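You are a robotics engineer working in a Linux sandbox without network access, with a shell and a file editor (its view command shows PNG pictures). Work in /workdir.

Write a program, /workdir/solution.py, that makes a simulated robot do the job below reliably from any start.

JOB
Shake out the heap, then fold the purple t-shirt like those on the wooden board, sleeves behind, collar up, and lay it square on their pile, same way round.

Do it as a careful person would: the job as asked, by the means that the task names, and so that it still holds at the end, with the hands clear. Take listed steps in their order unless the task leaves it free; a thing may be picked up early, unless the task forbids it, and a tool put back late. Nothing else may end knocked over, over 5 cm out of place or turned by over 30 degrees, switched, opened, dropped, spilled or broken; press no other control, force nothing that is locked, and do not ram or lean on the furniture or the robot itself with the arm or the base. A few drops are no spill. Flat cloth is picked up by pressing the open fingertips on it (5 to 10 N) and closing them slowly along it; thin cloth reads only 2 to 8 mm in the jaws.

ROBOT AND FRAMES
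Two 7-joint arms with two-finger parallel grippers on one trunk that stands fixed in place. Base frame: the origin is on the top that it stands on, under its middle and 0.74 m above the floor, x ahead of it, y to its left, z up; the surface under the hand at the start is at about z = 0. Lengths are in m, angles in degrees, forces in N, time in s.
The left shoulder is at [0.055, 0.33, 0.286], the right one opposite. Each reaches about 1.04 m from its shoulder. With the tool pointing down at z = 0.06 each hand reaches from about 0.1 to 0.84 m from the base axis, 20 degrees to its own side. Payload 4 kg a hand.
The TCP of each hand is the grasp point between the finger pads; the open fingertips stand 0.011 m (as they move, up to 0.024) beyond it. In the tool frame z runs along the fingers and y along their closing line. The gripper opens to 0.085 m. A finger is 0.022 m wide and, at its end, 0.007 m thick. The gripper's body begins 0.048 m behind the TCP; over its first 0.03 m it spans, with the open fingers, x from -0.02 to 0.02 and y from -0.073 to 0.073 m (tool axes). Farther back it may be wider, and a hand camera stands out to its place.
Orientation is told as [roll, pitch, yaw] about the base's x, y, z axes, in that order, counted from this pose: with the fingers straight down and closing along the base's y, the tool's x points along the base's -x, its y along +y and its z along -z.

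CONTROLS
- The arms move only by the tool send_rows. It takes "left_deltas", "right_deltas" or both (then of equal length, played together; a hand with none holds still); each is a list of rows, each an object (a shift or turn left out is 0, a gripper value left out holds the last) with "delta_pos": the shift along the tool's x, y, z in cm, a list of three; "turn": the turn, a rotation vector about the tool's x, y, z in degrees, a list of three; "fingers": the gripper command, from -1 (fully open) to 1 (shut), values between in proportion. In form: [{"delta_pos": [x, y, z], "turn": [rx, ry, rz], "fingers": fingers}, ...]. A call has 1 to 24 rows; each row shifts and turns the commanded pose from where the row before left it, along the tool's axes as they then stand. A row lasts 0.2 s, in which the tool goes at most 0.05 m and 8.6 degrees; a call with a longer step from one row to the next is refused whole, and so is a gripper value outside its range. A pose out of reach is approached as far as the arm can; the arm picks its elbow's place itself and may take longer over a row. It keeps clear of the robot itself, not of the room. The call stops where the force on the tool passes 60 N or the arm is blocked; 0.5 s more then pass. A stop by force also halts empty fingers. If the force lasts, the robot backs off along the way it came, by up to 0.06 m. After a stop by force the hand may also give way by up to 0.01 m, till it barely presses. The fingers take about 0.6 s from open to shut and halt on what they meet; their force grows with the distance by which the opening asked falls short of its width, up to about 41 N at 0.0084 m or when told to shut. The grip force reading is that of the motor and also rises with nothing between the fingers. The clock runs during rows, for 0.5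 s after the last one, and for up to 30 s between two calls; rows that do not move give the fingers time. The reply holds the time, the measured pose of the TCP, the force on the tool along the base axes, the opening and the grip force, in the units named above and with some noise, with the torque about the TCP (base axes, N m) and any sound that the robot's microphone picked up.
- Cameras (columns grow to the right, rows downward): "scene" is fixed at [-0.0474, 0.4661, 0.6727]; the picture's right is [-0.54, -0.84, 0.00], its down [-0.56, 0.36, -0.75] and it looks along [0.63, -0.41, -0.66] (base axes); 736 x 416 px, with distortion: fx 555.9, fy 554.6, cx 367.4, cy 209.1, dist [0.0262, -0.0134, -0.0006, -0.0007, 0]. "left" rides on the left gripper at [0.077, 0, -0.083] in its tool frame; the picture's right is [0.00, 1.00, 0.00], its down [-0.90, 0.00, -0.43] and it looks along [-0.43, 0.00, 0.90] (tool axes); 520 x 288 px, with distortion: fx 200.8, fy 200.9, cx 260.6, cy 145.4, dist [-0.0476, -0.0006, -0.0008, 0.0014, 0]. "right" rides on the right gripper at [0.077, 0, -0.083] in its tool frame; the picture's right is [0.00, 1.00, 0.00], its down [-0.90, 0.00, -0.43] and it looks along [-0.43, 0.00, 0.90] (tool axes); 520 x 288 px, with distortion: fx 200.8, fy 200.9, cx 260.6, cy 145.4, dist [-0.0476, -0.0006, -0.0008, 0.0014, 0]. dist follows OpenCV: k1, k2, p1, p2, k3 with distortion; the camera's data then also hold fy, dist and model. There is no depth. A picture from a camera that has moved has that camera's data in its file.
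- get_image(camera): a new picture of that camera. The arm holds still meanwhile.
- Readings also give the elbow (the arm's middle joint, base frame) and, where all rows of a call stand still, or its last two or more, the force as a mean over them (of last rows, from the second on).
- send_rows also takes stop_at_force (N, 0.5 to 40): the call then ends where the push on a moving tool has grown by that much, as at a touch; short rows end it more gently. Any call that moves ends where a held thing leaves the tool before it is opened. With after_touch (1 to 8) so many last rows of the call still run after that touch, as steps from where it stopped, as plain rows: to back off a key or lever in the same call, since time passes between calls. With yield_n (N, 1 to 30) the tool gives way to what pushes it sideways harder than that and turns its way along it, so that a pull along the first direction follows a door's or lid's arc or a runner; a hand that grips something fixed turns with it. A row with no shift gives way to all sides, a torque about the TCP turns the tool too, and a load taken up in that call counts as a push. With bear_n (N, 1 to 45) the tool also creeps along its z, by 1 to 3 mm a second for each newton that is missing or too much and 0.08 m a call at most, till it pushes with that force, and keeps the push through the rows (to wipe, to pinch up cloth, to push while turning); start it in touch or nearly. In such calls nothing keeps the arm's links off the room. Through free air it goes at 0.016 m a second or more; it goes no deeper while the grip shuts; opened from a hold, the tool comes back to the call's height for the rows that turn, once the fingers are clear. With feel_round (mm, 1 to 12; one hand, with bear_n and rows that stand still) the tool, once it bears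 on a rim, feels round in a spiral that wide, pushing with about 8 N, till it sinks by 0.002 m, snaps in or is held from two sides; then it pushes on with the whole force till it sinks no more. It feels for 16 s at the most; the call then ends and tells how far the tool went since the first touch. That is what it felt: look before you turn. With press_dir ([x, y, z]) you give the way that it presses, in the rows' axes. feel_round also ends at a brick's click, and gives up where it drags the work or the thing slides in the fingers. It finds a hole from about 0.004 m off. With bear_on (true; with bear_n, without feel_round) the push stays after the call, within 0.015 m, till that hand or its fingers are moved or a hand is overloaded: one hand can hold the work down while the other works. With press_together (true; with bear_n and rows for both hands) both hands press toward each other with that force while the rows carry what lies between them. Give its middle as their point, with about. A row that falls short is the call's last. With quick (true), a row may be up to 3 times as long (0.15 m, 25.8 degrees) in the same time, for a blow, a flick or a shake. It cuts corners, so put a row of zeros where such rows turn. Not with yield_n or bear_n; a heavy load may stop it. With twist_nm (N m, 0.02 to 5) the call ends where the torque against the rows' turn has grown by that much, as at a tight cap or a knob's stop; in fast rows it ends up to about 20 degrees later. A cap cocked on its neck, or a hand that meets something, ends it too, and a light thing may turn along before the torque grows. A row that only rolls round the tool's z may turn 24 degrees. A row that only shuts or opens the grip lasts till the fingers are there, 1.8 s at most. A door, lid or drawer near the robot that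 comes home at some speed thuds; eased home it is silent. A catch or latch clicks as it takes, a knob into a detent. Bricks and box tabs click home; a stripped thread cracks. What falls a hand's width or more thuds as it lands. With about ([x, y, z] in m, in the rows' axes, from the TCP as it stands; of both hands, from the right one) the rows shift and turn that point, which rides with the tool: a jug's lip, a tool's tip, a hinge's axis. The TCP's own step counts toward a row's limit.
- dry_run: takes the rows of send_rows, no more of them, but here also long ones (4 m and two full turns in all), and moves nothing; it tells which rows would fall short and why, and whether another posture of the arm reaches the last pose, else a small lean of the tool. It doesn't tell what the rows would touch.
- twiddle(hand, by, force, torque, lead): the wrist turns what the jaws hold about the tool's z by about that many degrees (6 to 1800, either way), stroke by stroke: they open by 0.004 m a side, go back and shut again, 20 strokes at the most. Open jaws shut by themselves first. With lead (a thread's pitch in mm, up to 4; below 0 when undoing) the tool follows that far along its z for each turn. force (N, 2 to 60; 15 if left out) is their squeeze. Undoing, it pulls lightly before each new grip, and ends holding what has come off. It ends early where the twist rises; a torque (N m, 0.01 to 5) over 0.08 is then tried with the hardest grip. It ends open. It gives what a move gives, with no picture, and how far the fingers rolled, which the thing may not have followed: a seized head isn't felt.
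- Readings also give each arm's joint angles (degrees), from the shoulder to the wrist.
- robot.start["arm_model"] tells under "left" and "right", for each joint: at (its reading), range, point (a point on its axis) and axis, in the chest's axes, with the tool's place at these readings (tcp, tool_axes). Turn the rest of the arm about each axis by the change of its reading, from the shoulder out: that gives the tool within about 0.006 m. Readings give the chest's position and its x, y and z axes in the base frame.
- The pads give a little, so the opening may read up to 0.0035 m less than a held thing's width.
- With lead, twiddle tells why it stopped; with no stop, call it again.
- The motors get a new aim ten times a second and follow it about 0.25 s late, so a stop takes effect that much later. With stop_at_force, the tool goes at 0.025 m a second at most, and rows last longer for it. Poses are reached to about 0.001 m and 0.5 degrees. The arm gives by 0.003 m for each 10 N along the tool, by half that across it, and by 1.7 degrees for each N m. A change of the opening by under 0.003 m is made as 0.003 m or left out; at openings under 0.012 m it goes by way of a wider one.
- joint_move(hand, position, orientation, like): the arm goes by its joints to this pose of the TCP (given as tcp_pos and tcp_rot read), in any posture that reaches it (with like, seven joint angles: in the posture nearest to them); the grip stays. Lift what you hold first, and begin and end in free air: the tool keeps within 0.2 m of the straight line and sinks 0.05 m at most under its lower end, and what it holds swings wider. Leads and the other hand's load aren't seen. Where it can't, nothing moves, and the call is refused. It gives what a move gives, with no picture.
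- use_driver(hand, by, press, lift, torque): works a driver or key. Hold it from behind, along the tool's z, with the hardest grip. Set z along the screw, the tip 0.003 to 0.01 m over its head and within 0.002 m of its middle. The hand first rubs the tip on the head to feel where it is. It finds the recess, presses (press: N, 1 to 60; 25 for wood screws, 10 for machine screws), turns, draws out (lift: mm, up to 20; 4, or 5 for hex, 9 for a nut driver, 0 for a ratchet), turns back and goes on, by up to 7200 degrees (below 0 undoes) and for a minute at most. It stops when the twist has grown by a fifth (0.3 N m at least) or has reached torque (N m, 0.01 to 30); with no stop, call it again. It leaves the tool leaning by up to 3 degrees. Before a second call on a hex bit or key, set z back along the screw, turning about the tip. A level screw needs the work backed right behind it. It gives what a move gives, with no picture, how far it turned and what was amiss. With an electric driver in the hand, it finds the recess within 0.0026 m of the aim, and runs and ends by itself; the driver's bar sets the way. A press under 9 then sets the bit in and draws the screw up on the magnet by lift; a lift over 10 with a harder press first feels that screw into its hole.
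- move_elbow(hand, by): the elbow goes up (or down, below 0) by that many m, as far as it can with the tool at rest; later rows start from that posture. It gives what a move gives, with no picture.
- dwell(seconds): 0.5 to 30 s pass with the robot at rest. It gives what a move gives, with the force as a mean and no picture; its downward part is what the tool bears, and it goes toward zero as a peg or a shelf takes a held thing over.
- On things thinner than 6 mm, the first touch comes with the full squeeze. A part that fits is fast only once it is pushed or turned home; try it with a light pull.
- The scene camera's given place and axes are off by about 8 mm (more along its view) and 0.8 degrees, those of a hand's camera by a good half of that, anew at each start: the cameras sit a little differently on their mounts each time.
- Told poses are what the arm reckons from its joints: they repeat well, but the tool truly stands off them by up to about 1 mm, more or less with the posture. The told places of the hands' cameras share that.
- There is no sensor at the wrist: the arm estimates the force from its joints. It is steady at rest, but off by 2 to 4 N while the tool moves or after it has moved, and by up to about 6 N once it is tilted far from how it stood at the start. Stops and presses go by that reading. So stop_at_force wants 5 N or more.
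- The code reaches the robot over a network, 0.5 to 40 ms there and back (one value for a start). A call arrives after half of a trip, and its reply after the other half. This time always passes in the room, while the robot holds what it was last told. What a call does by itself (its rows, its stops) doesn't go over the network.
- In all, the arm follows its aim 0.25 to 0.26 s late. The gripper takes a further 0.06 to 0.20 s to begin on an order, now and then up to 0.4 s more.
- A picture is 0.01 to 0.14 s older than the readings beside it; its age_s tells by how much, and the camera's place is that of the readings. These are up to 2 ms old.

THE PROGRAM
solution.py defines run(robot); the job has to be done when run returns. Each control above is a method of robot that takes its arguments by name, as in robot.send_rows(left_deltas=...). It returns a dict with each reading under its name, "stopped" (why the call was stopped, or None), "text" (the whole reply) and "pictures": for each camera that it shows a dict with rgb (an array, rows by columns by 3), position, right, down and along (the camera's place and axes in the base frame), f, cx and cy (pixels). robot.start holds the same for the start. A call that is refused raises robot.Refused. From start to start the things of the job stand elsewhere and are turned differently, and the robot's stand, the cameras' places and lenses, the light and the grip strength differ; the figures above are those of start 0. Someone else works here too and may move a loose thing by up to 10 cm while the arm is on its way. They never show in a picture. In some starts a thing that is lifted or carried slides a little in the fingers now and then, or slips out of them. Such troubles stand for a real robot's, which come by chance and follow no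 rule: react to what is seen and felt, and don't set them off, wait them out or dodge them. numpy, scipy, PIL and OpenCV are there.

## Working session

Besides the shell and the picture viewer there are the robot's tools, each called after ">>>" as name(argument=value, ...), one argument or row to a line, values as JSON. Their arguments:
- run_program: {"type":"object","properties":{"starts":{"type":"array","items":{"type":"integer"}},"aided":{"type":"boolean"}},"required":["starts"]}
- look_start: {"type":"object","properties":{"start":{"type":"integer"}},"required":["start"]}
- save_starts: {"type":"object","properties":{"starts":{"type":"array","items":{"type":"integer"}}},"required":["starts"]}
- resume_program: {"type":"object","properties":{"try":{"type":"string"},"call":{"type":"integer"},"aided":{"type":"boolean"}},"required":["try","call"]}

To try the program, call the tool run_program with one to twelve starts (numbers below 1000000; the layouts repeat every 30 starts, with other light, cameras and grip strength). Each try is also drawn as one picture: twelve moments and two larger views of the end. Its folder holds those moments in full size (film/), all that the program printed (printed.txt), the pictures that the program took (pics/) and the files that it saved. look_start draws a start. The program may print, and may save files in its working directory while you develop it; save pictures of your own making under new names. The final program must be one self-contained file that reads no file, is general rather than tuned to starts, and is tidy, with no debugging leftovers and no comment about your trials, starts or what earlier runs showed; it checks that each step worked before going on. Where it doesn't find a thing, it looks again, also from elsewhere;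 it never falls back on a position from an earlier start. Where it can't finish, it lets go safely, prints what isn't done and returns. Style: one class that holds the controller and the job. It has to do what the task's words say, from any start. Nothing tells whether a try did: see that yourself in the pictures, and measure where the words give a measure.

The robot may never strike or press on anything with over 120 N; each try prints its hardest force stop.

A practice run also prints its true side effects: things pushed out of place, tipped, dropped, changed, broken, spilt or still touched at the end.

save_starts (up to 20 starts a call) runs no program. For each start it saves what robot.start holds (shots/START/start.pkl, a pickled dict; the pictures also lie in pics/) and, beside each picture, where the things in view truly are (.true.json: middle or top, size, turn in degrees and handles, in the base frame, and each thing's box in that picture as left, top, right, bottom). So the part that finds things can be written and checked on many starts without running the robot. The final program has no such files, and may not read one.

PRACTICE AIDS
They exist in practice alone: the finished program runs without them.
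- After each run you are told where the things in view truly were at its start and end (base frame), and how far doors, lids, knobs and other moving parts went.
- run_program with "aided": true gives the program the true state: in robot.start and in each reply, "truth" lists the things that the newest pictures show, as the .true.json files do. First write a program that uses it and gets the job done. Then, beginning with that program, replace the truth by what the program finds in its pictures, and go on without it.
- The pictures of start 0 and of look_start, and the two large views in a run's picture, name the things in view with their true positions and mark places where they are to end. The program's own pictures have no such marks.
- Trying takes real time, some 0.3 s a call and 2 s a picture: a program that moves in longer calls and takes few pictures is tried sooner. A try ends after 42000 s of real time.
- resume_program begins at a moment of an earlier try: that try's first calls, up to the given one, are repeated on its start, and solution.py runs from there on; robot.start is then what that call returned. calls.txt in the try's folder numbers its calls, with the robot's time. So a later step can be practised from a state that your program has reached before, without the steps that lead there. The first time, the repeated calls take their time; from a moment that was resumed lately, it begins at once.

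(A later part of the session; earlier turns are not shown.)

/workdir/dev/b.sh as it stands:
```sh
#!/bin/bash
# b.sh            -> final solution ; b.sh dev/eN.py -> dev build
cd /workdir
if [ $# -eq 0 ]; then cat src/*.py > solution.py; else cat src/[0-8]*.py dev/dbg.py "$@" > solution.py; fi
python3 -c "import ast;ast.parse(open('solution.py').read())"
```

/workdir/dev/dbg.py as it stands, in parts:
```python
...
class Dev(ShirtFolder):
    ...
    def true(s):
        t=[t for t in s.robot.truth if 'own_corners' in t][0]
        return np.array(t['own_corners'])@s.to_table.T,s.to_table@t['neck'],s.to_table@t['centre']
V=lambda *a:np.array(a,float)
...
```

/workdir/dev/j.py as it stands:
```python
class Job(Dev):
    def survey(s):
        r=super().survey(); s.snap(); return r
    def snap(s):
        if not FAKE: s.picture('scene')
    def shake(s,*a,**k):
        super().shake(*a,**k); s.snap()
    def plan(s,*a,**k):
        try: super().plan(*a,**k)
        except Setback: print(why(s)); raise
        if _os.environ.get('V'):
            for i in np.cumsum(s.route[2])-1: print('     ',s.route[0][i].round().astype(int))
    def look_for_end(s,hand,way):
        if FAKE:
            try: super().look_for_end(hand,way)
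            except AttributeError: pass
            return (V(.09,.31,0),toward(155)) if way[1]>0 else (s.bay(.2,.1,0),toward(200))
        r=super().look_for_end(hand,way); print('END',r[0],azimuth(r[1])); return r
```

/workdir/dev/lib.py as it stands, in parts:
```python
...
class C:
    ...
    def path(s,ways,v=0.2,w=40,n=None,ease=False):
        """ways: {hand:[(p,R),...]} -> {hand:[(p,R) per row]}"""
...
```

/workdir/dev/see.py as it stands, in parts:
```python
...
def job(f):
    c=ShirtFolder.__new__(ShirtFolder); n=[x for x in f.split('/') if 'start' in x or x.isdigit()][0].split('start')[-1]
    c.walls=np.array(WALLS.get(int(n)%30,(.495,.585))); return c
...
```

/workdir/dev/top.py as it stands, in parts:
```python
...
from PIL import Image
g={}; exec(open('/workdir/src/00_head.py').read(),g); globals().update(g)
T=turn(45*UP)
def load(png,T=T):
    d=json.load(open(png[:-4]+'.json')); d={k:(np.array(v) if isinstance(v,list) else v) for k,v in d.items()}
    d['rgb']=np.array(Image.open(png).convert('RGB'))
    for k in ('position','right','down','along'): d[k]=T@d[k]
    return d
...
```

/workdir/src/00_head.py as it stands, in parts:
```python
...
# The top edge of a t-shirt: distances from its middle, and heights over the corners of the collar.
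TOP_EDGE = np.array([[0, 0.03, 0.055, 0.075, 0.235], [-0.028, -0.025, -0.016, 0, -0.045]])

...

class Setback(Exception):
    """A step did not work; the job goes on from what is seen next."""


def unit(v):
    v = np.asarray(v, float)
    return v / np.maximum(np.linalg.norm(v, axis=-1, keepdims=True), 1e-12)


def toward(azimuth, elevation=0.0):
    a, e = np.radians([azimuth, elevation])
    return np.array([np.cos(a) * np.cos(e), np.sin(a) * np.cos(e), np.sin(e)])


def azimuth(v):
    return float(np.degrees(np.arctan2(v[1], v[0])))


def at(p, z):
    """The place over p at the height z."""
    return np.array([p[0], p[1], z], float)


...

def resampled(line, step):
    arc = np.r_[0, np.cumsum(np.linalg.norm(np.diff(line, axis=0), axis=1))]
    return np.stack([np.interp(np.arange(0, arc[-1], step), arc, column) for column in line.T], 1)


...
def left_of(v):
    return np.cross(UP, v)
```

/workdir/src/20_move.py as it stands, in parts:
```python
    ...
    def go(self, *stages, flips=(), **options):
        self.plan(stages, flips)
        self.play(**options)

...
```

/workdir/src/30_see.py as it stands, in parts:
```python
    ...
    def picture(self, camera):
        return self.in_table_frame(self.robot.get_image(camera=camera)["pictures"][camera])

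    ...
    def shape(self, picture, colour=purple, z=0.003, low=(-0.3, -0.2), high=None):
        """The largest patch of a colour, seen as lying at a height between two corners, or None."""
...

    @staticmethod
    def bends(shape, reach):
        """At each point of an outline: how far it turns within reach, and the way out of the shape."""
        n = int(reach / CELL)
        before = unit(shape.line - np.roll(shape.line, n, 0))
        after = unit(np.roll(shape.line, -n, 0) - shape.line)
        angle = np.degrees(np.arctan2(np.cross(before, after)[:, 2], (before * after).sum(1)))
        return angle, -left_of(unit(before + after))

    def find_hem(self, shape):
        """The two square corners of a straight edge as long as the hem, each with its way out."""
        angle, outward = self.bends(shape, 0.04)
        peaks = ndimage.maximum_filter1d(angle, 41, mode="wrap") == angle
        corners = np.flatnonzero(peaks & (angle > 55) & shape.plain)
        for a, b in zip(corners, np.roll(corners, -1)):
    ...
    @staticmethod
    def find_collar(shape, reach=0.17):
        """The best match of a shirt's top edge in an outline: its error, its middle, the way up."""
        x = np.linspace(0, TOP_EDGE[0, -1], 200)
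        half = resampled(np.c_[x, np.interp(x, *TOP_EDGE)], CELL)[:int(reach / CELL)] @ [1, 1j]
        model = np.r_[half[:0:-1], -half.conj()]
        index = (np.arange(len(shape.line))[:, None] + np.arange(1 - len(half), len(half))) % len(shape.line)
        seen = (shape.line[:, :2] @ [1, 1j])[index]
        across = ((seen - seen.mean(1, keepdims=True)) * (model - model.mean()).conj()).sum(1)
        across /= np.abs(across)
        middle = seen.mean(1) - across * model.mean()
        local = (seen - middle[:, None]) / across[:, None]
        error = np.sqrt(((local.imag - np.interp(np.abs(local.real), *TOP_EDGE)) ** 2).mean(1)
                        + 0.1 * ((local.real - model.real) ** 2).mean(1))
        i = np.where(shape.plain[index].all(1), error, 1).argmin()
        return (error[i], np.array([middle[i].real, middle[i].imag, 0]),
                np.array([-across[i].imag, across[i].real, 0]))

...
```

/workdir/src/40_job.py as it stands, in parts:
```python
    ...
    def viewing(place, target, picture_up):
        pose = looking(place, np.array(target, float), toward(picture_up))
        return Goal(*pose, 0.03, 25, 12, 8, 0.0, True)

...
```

View /workdir/pics/t.png

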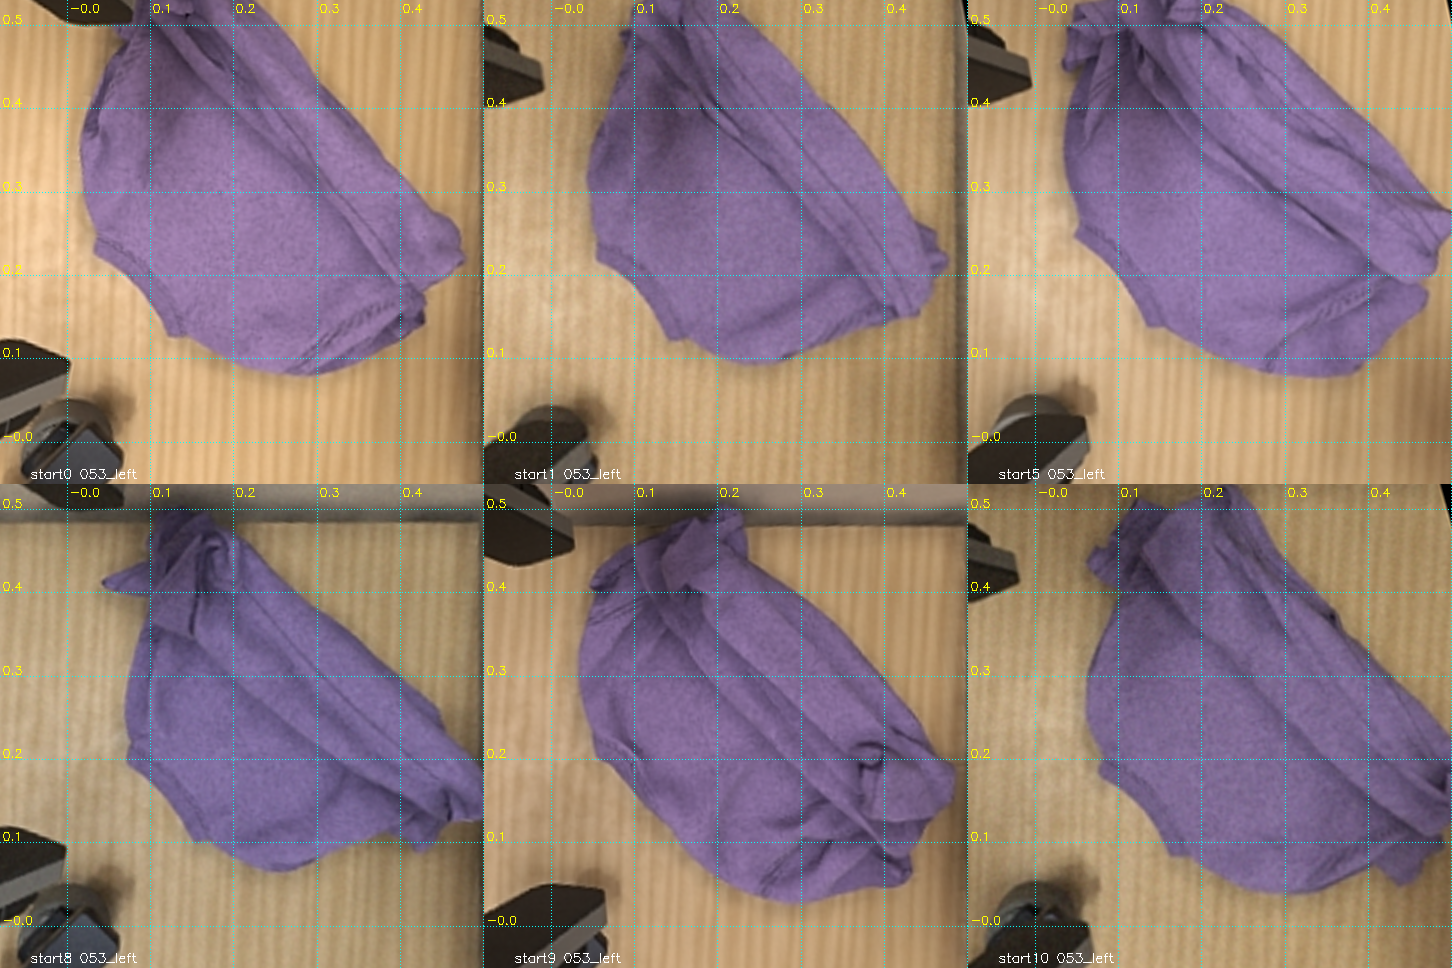

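```bash
cd /workdir; cat > /tmp/m.py <<'EOF'
import sys; sys.path.insert(0,'/workdir/dev')
from see import *
for s,neck in ((0,(.084,.181)),(1,(.106,.187)),(5,(.101,.194)),(8,(.115,.153)),(10,(.127,.138))):
  for cam in ('053_left','054_right'):
    f=f'runs/013_start{s}/pics/{cam}.png'; c=job(f); sh=c.shape(load(f)); L=sh.line
    ang,_=c.bends(sh,.014); d=np.linalg.norm(L[:,:2]-neck,axis=1); i=d.argmin(); n=len(L)
    a=max(range(i-50,i-20),key=lambda k:ang[k%n])%n; b=max(range(i+20,i+50),key=lambda k:ang[k%n])%n
    m=(L[a]+L[b])/2; x=unit(L[b]-L[a]); u=-left_of(x); idx=np.arange(i-130,i+130)%n; X_=(L[idx]-m)@x; Y_=(L[idx]-m)@u
    xs=np.array([0,.03,.05,.07,.08,.09,.11,.13,.15,.17,.19])
    o=np.argsort(X_); print(s,cam[4],'w%.3f'%np.linalg.norm(L[a]-L[b]),'off',(m[:2]-neck).round(3),(np.interp(xs,X_[o],Y_[o])*1000).round().astype(int),(np.interp(-xs,X_[o],Y_[o])*1000).round().astype(int))
EOF
python3 /tmp/m.py; grep -l -i "pink\|pile" shots/*/pics/*.true.json start0/pics/*.json runs/007_start0/* 2>/dev/null | head; grep -h -i "pile" runs/007_start0/printed.txt | head -3 | cut -c1-900; python3 -c "
import json;print(json.load(open('/workdir/shots/0/pics/000_left.true.json')))"
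```

```text
0 l w0.132 off [-0.003 -0.002] [ -9  -6  -3  -2 -13 -17 -23 -30 -38 -52 -67] [ -9  -8  -3  -2 -14 -19 -27 -38 -53 -69 -95]
0 r w0.138 off [-0.002 -0.003] [ -8  -6  -3   0 -11 -17 -23 -31 -39 -52 -71] [ -8  -5   0  -1 -11 -16 -24 -37 -52 -65 -90]
1 l w0.127 off [-0.004 -0.015] [ -10   -6   -1   -6  -17  -20  -26  -36  -53  -81 -122] [ -10   -8   -4   -4  -13  -18  -32  -45  -60  -87 -130]
1 r w0.133 off [-0.005 -0.008] [  -9   -7   -2   -3  -16  -20  -27  -37  -51  -74 -120] [  -9   -6   -2   -2  -13  -17  -32  -44  -59  -82 -120]
5 l w0.134 off [-0.006  0.   ] [ -9  -6  -2  -1 -11 -16 -24 -33 -42 -54 -66] [ -9  -6  -2  -1 -12 -18 -26 -34 -46 -64 -85]
5 r w0.132 off [-0.004 -0.005] [ -9  -7  -3  -3 -12 -17 -24 -32 -43 -54 -68] [ -9  -6  -2  -3 -14 -20 -28 -36 -48 -65 -89]
8 l w0.120 off [-0.001 -0.002] [  -6   -4    0   -8  -14  -16  -24  -33  -46  -84 -130] [  -6   -4    0   -9  -19  -23  -36  -59  -83 -114 -142]
8 r w0.117 off [-0.006  0.003] [  -6   -4    0   -9  -14  -17  -24  -33  -50  -95 -142] [  -6   -4    0   -6  -17  -21  -35  -58  -84 -112 -129]
10 l w0.125 off [-0.004 -0.003] [-11  -7  -1  -5 -13 -16 -22 -29 -38 -54 -73] [ -11   -8   -3   -5  -17  -20  -26  -34  -54  -80 -120]
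10 r w0.126 off [-0.01  -0.002] [-10  -7  -1  -4 -13 -17 -23 -31 -40 -54 -74] [ -10   -7   -3   -4  -13  -18  -24  -33  -50  -74 -109]
runs/007_start0/printed.txt
{'name': 'pile board', 'centre': [-0.315, -0.238, 0.004], 'size': [0.31, 0.38, 0.008], 'yaw': -116.0, 'tilt': 0, 'foot_top_z': [0.0, 0.008]}
{'name': 'pile board', 'centre': [-0.315, -0.238, 0.004], 'size': [0.31, 0.38, 0.008], 'yaw': -116.0, 'tilt': 0, 'foot_top_z': [0.0, 0.008]}
{'name': 'pile board', 'centre': [-0.315, -0.238, 0.004], 'size': [0.31, 0.38, 0.008], 'yaw': -116.0, 'tilt': 0, 'foot_top_z': [0.0, 0.008]}
{'time_s': 0.0, 'things': [{'name': 'daisy t-shirt', 'centre': [0.36, 0.194, 0.044], 'corners': [[0.35, 0.292, 0.062], [0.246, 0.179, 0.003], [0.421, 0.044, 0.007], [0.491, 0.184, 0.002]], 'top_z': 0.145, 'own_corners': [[0.3, 0.12, 0.004], [0.354, 0.215, 0.002], [0.396, 0.046, 0.012], [0.269, 0.186, 0.001]], 'lies_open': 0.12, 'neck': [0.46, 0.251, 0.004], 'box': [118, 57, 234, 184]}]}
```

```bash
cd /workdir; ls runs/007_start0/pics/*.png; K="res=.0008,z=.047,x=(-.3,.2),y=(-.62,-.17)" C=2 python3 dev/top.py $(ls runs/007_start0/pics/*right.png | tail -1) runs/008_start5/pics/004_right.png
```

```text
runs/007_start0/pics/000_left.png
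runs/007_start0/pics/000_right.png
runs/007_start0/pics/000_scene.png
runs/007_start0/pics/005_left.png
runs/007_start0/pics/011_left.png
runs/007_start0/pics/013_left.png
runs/007_start0/pics/017_right.png
runs/007_start0/pics/019_right.png
runs/007_start0/pics/021_right.png
runs/007_start0/pics/022_left.png
```

View /workdir/pics/t.png

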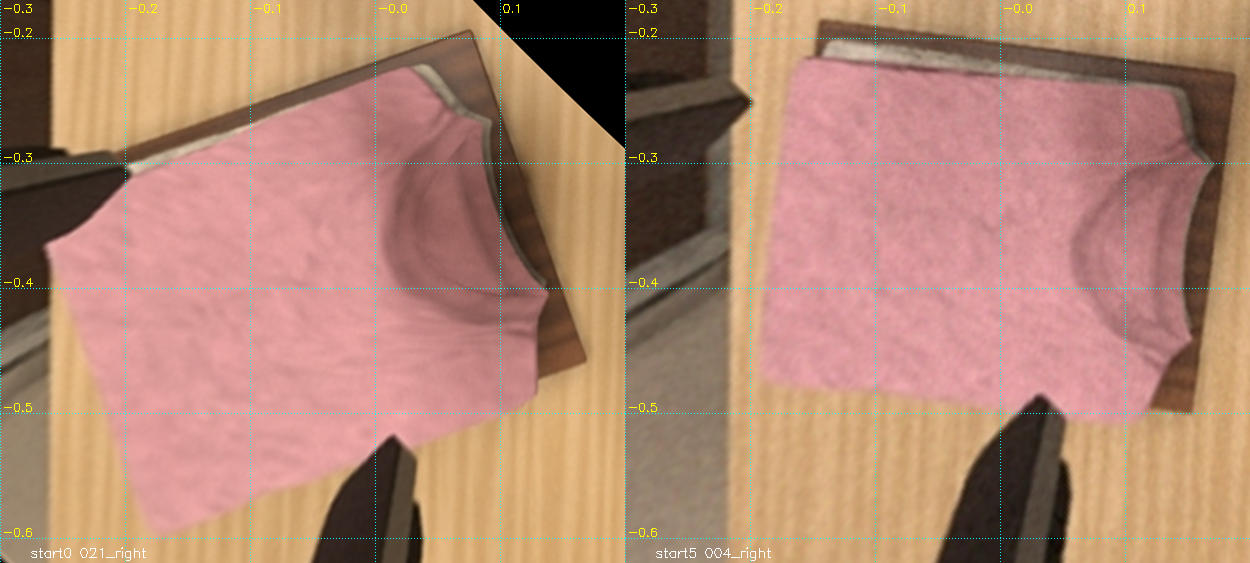

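```bash
cd /workdir; grep -h -v "pile board\|daisy" runs/007_start0/printed.txt | grep name | sort -u | cut -c1-400 | head -5; grep -h "name" runs/008_start*/printed.txt | cut -c1-300 | head -12; grep -c . runs/008_start*/printed.txt | tr '\n' ' '; K="res=.0016,z=.047,x=(-.3,.25),y=(-.75,-.05)" C=4 python3 dev/top.py runs/008_start{1,2,3,4,5,6,7,8,9,10,13,17}/pics/004_right.png
```

```text
{'name': 'folded cream top', 'centre': [-0.315, -0.236, 0.018], 'size': [0.286, 0.372, 0.02], 'yaw': -117.0, 'tilt': 0, 'foot_top_z': [0.008, 0.028]}
{'name': 'folded pink top', 'centre': [-0.323, -0.239, 0.037], 'size': [0.286, 0.372, 0.02], 'yaw': -115.0, 'tilt': 0, 'foot_top_z': [0.028, 0.047]}
runs/008_start1/printed.txt:0 runs/008_start10/printed.txt:0 runs/008_start13/printed.txt:0 runs/008_start17/printed.txt:0 runs/008_start2/printed.txt:0 runs/008_start3/printed.txt:0 runs/008_start4/printed.txt:0 runs/008_start5/printed.txt:0 runs/008_start6/printed.txt:0 runs/008_start7/printed.txt:0 runs/008_start8/printed.txt:0 runs/008_start9/printed.txt:0 
```

View /workdir/pics/t.png

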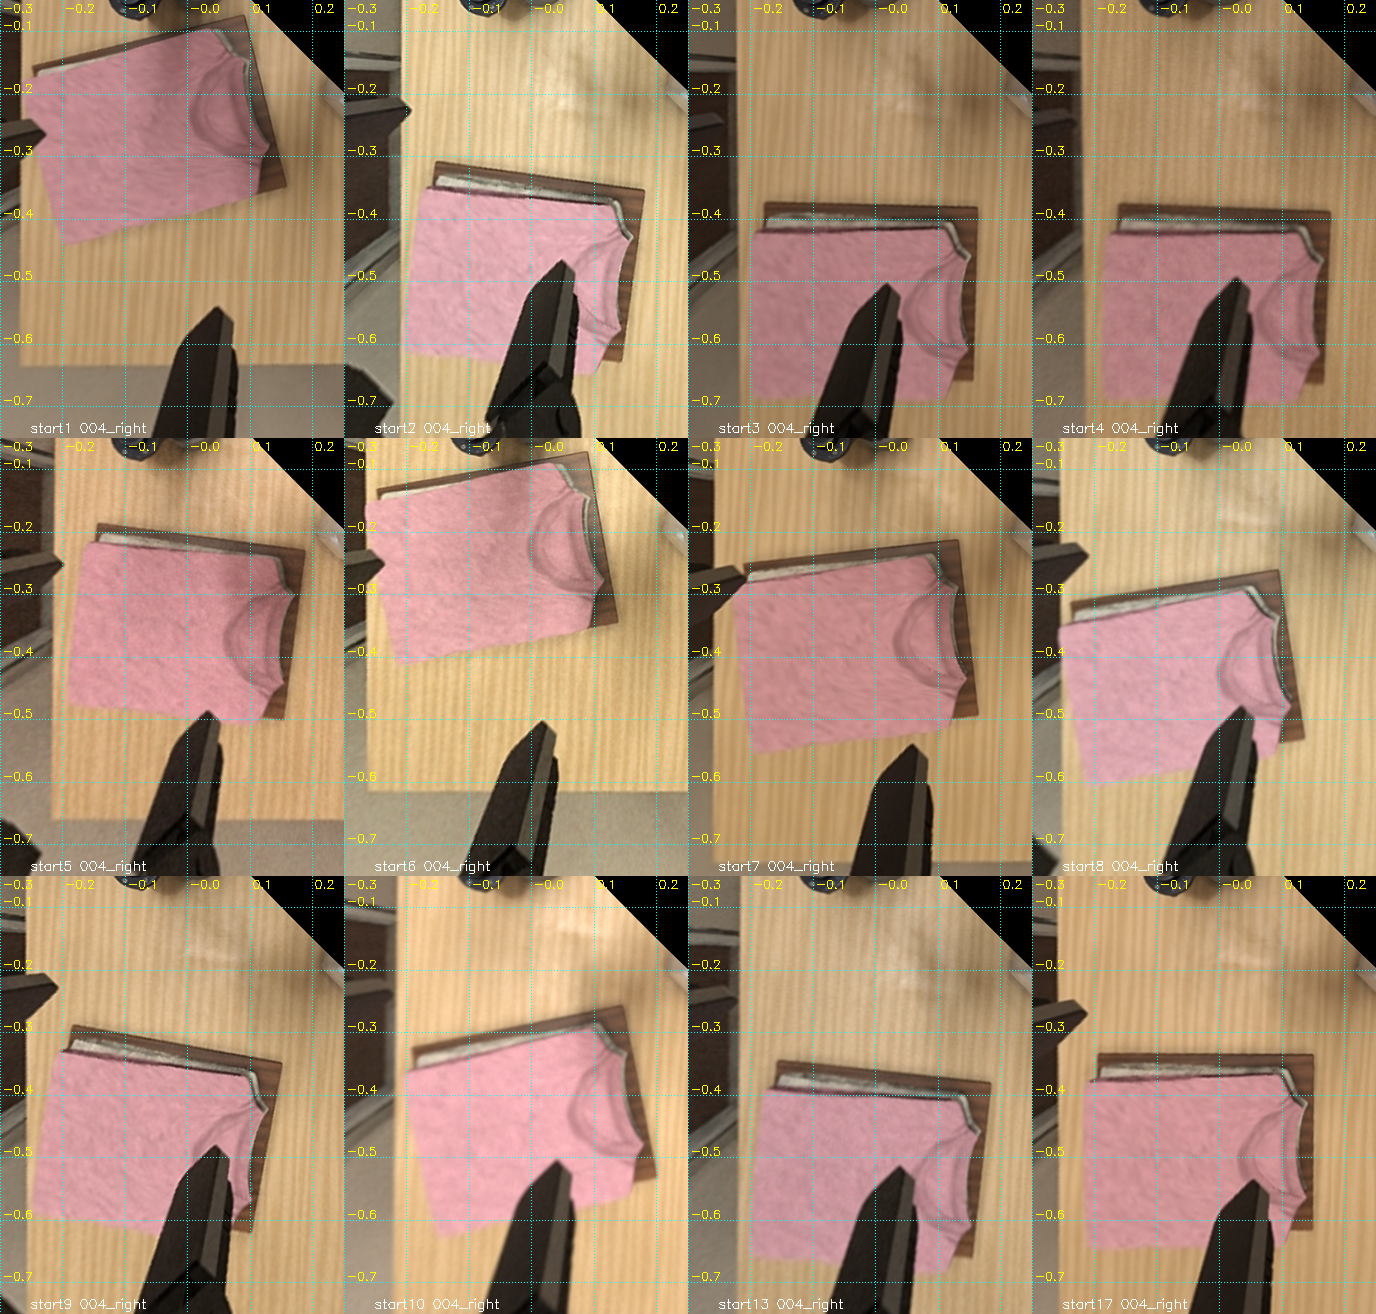

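```bash
cd /workdir; python3 - <<'EOF'
p='/workdir/src/00_head.py'; s=open(p).read()
s=s.replace('''TOP_EDGE = np.array([[0, 0.03, 0.055, 0.075, 0.235], [-0.028, -0.025, -0.016, 0, -0.045]])''',
'''TOP_EDGE = np.array([[0, 30, 50, 66, 80, 90, 110, 130, 150, 170, 200],
                     [-9, -6, -2, 0, -13, -17, -25, -34, -46, -62, -95]]) / 1000''')
s=s.replace('''def resampled(''','''def pink(picture):
    r, g, b = cv2.split(cv2.GaussianBlur(picture["rgb"].astype(np.float32), (0, 0), 0.8) + 4)
    return (r > 1.2 * g) & (b > 0.88 * g) & (b < 0.97 * r) & (g > 60)


def resampled(''')
s=s.replace('''

class Setback(''','''# A folded shirt: its middle, the way to its collar, its length and its width.
Packet = namedtuple("Packet", "middle up length width")


class Setback(''')
open(p,'w').write(s)
p='/workdir/src/30_see.py'; s=open(p).read()
s=s.replace("def find_collar(shape, reach=0.17)","def find_collar(shape, reach=0.14)")
s+='''    @staticmethod
    def measure_packet(shape):
        """The rectangle round a folded shirt; the collar is at the end whose corners are cut off."""
        line = shape.line
        axes = [toward(a) for a in np.arange(0, 180, 0.25)]
        cells = shape.places[shape.mask]
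        up = min(axes, key=lambda u: np.ptp(line @ u) * np.ptp(line @ left_of(u)) * (1 + 0.01 * np.ptp(line @ left_of(u))))
        along, across = line @ up, line @ left_of(up)
        middle = up * (along.max() + along.min()) / 2 + left_of(up) * (across.max() + across.min()) / 2
        if (cells.mean(0) - middle) @ up > 0:
            up = -up
        return Packet(at(middle, line[0, 2]), up, np.ptp(along), np.ptp(across))

'''
open(p,'w').write(s)
EOF
cat > dev/e9.py <<'EOF'
def exp(robot):
    c=Job(robot); mid=V(-.04,-.4,0)
    for k,(dz,dx) in enumerate(((.55,0),(.52,0),(.42,0))):
        c.go({'right':c.viewing(at(mid,dz),at(mid,0)+.1*toward(45),225)._replace(shift=.01,spin=10,tilt=5,lean=3)},openings={'right':.085})
        s=c.shape(c.picture('right'),pink,.045,(-.4,-.85),(.3,-.03)); p=c.measure_packet(s); mid=p.middle
        t=[t for t in c.robot.truth if 'pink' in t['name']][0]
        print('PILE',k,(p.middle-c.to_table@t['centre'])[:2],'az %.1f'%(azimuth(c.to_table.T@p.up)-t['yaw']-90),'L %.3f W %.3f'%(p.length,p.width),s.plain.mean().round(2),'true',(c.to_table@t['centre']).round(3),t['yaw']+135,t['size'],t['foot_top_z'])
EOF
dev/b.sh dev/j.py dev/e9.py
```

```text
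(no output)
```

>>> run_program(
  starts=[0,1,3,5,6,8,9,14],
  aided=true,
)

```text
start 0: the program ran to its end; ended at 6 s after 3 calls; force stops 0; side effects: none; picture: runs/014_start0/film.png
truly, at the start (base frame, m): daisy t-shirt middle [0.36, 0.194, 0.044], its own corners (two of the hem, then the upper outer ends) [[0.3, 0.12, 0.004], [0.354, 0.215, 0.002], [0.396, 0.046, 0.012], [0.269, 0.186, 0.001]], the middle of its top edge [0.46, 0.251, 0.004], 12% lying open
truly, at the end (base frame, m): daisy t-shirt middle [0.36, 0.194, 0.044], its own corners (two of the hem, then the upper outer ends) [[0.3, 0.12, 0.004], [0.354, 0.215, 0.002], [0.396, 0.046, 0.012], [0.269, 0.186, 0.001]], the middle of its top edge [0.46, 0.251, 0.004], 12% lying open
ERR Setback('a move was cut short: out of reach')

start 1: the program ran to its end; ended at 8 s after 3 calls; force stops 0; side effects: none; picture: runs/014_start1/film.png
truly, at the start (base frame, m): daisy t-shirt middle [0.413, 0.259, 0.044], its own corners (two of the hem, then the upper outer ends) [[0.363, 0.18, 0.004], [0.405, 0.279, 0.002], [0.467, 0.118, 0.012], [0.324, 0.241, 0.001]], the middle of its top edge [0.506, 0.328, 0.004], 12% lying open
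truly, at the end (base frame, m): daisy t-shirt middle [0.413, 0.259, 0.044], its own corners (two of the hem, then the upper outer ends) [[0.363, 0.18, 0.004], [0.405, 0.279, 0.002], [0.467, 0.118, 0.012], [0.324, 0.241, 0.001]], the middle of its top edge [0.506, 0.328, 0.004], 12% lying open
ERR Setback('a move was cut short: out of reach')

start 3: the program ran to its end; ended at 5 s after 2 calls; force stops 0; side effects: none; picture: runs/014_start3/film.png
truly, at the start (base frame, m): daisy t-shirt middle [0.251, 0.071, 0.044], its own corners (two of the hem, then the upper outer ends) [[0.213, -0.015, 0.004], [0.239, 0.09, 0.002], [0.325, -0.061, 0.012], [0.165, 0.04, 0.001]], the middle of its top edge [0.332, 0.153, 0.004], 12% lying open
truly, at the end (base frame, m): daisy t-shirt middle [0.251, 0.071, 0.044], its own corners (two of the hem, then the upper outer ends) [[0.213, -0.015, 0.004], [0.239, 0.09, 0.002], [0.325, -0.061, 0.012], [0.165, 0.04, 0.001]], the middle of its top edge [0.332, 0.153, 0.004], 12% lying open
ERR IndexError('list index out of range')

start 5: the program ran to its end; ended at 10 s after 6 calls; force stops 0; side effects: none; picture: runs/014_start5/film.png
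truly, at the start (base frame, m): daisy t-shirt middle [0.408, 0.201, 0.044], its own corners (two of the hem, then the upper outer ends) [[0.338, 0.138, 0.004], [0.405, 0.223, 0.002], [0.422, 0.05, 0.012], [0.317, 0.207, 0.001]], the middle of its top edge [0.516, 0.242, 0.004], 12% lying open
truly, at the end (base frame, m): daisy t-shirt middle [0.408, 0.201, 0.044], its own corners (two of the hem, then the upper outer ends) [[0.338, 0.138, 0.004], [0.405, 0.223, 0.002], [0.422, 0.05, 0.012], [0.317, 0.207, 0.001]], the middle of its top edge [0.516, 0.242, 0.004], 12% lying open; folded pink top middle [-0.264, -0.25, 0.037], turned -141.0 degrees; folded cream top middle [-0.256, -0.251, 0.018], turned -143.0 degrees; pile board middle [-0.257, -0.253, 0.004], turned -142.0 degrees

start 6: the program ran to its end; ended at 6 s after 3 calls; force stops 0; side effects: none; picture: runs/014_start6/film.png
truly, at the start (base frame, m): daisy t-shirt middle [0.402, 0.353, 0.044], its own corners (two of the hem, then the upper outer ends) [[0.325, 0.299, 0.004], [0.402, 0.375, 0.002], [0.396, 0.201, 0.012], [0.313, 0.371, 0.001]], the middle of its top edge [0.514, 0.379, 0.004], 12% lying open
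truly, at the end (base frame, m): daisy t-shirt middle [0.402, 0.353, 0.044], its own corners (two of the hem, then the upper outer ends) [[0.325, 0.299, 0.004], [0.402, 0.375, 0.002], [0.396, 0.201, 0.012], [0.313, 0.371, 0.001]], the middle of its top edge [0.514, 0.379, 0.004], 12% lying open
ERR Setback('a move was cut short: out of reach')

start 8: the program ran to its end; ended at 10 s after 5 calls; force stops 0; side effects: none; picture: runs/014_start8/film.png
truly, at the start (base frame, m): daisy t-shirt middle [0.251, 0.144, 0.044], its own corners (two of the hem, then the upper outer ends) [[0.173, 0.09, 0.004], [0.251, 0.165, 0.002], [0.244, -0.008, 0.012], [0.162, 0.162, 0.001]], the middle of its top edge [0.363, 0.17, 0.004], 12% lying open
truly, at the end (base frame, m): daisy t-shirt middle [0.251, 0.144, 0.044], its own corners (two of the hem, then the upper outer ends) [[0.173, 0.09, 0.004], [0.251, 0.165, 0.002], [0.244, -0.008, 0.012], [0.162, 0.162, 0.001]], the middle of its top edge [0.363, 0.17, 0.004], 12% lying open; folded pink top middle [-0.381, -0.271, 0.037], turned -125.0 degrees; folded cream top middle [-0.372, -0.269, 0.018], turned -128.0 degrees; pile board middle [-0.373, -0.272, 0.004], turned -126.0 degrees
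ERR Setback('a move was cut short: out of reach')

start 9: the program ran to its end; ended at 10 s after 5 calls; force stops 0; side effects: none; picture: runs/014_start9/film.png
truly, at the start (base frame, m): daisy t-shirt middle [0.271, 0.124, 0.044], its own corners (two of the hem, then the upper outer ends) [[0.215, 0.048, 0.004], [0.264, 0.145, 0.002], [0.314, -0.021, 0.012], [0.181, 0.112, 0.001]], the middle of its top edge [0.368, 0.186, 0.004], 12% lying open
truly, at the end (base frame, m): daisy t-shirt middle [0.271, 0.124, 0.044], its own corners (two of the hem, then the upper outer ends) [[0.215, 0.048, 0.004], [0.264, 0.145, 0.002], [0.314, -0.021, 0.012], [0.181, 0.112, 0.001]], the middle of its top edge [0.368, 0.186, 0.004], 12% lying open; folded pink top middle [-0.398, -0.305, 0.037], turned -144.0 degrees
ERR Setback('a move was cut short: out of reach')

start 14: the program ran to its end; ended at 11 s after 5 calls; force stops 0; side effects: none; picture: runs/014_start14/film.png
truly, at the start (base frame, m): daisy t-shirt middle [0.262, 0.162, 0.044], its own corners (two of the hem, then the upper outer ends) [[0.229, 0.074, 0.004], [0.249, 0.18, 0.002], [0.344, 0.034, 0.012], [0.178, 0.126, 0.001]], the middle of its top edge [0.338, 0.248, 0.004], 12% lying open
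truly, at the end (base frame, m): daisy t-shirt middle [0.262, 0.162, 0.044], its own corners (two of the hem, then the upper outer ends) [[0.229, 0.074, 0.004], [0.249, 0.18, 0.002], [0.344, 0.034, 0.012], [0.178, 0.126, 0.001]], the middle of its top edge [0.338, 0.248, 0.004], 12% lying open; folded pink top middle [-0.391, -0.325, 0.037], turned -135.0 degrees
ERR Setback('a move was cut short: out of reach')
```

```bash
cd /workdir; for s in 0 1 3 5 6 8 9 14; do echo $s; grep -E "PILE|ctrl off|Error" runs/014_start$s/log.txt; done
```

```text
0
PILE 0 [-0.003  0.009] az 0.2 L 0.357 W 0.283 1.0 true [-0.066 -0.396  0.037] 20.0 [0.286, 0.372, 0.02] [0.028, 0.047]
  ctrl off right [-3. -4. 25. -2.  5. -9. 15.]
1
PILE 0 [-0.001  0.001] az 1.2 L 0.357 W 0.284 1.0 true [-0.065 -0.26   0.037] 15.0 [0.286, 0.372, 0.02] [0.028, 0.047]
  ctrl off right [ -4. -14.  12.  -3.   0.  -9.   3.]
3
IndexError: list index out of range
5
PILE 0 [0.001 0.001] az 0.2 L 0.344 W 0.273 1.0 true [-0.01  -0.363  0.037] -6.0 [0.286, 0.372, 0.02] [0.028, 0.047]
PILE 1 [0.002 0.003] az -0.2 L 0.343 W 0.273 1.0 true [-0.01  -0.363  0.037] -6.0 [0.286, 0.372, 0.02] [0.028, 0.047]
PILE 2 [0.002 0.004] az -0.5 L 0.339 W 0.269 0.9 true [-0.01  -0.363  0.037] -6.0 [0.286, 0.372, 0.02] [0.028, 0.047]
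6
PILE 0 [ 0.002 -0.008] az 1.2 L 0.348 W 0.276 0.94 true [-0.072 -0.252  0.037] 11.0 [0.286, 0.372, 0.02] [0.028, 0.047]
  ctrl off right [ -1. -15.  15.  -3.   0.  -9.   5.]
8
PILE 0 [-0.002 -0.005] az 0.8 L 0.350 W 0.280 0.91 true [-0.078 -0.461  0.037] 10.0 [0.286, 0.372, 0.02] [0.028, 0.047]
PILE 1 [-0.004 -0.005] az 0.2 L 0.349 W 0.277 1.0 true [-0.078 -0.461  0.037] 10.0 [0.286, 0.372, 0.02] [0.028, 0.047]
  ctrl off right [-45.  -1.   1.  -5. -31.  15.  60.]
9
PILE 0 [ 0.001 -0.005] az 179.0 L 0.355 W 0.286 0.89 true [-0.066 -0.497  0.037] -9.0 [0.286, 0.372, 0.02] [0.028, 0.047]
PILE 1 [-0.001 -0.009] az 0.2 L 0.351 W 0.279 1.0 true [-0.066 -0.497  0.037] -9.0 [0.286, 0.372, 0.02] [0.028, 0.047]
  ctrl off right [-54.  -3.   0.  -7. -35.  15.  65.]
14
PILE 0 [0. 0.] az 0.0 L 0.352 W 0.276 0.91 true [-0.047 -0.506  0.037] 0.0 [0.286, 0.372, 0.02] [0.028, 0.047]
PILE 1 [-0.     0.001] az 0.0 L 0.350 W 0.278 1.0 true [-0.047 -0.506  0.037] 0.0 [0.286, 0.372, 0.02] [0.028, 0.047]
  ctrl off right [-40.  -2.  12. -11. -29.  14.  47.]
```

```bash
cd /workdir && ls && ls dev src runs | head -120
```

```text
dev
old
pics
runs
shots
solution.py
src
start0
dev:
b.sh
c1.py
dbg.py
e1.py
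e2.py
e3.py
e4.py
e5.py
e6.py
e7.py
e8.py
e9.py
f.sh
fake.py
geo.py
j.py
k1.py
kin.py
lib.py
mk.sh
mont.py
see.py
sheet.sh
t1.py
t2.py
top.py
vis.py
x.py

runs:
002_start1
003_start0
004_start0
005_start0
006_start0
007_start0
008_start1
008_start10
008_start13
008_start17
008_start2
008_start3
008_start4
008_start5
008_start6
008_start7
008_start8
008_start9
009_start0
009_start2
009_start5
009_start8
010_start0
010_start1
010_start10
010_start12
010_start5
010_start7
011_start0
011_start1
011_start10
011_start12
011_start2
011_start3
011_start5
011_start8
012_start0
013_start0
013_start1
013_start10
013_start2
013_start3
013_start5
013_start8
013_start9
014_start0
014_start1
014_start14
014_start3
014_start5
014_start6
014_start8
014_start9

src:
00_head.py
10_plan.py
20_move.py
30_see.py
40_job.py
```

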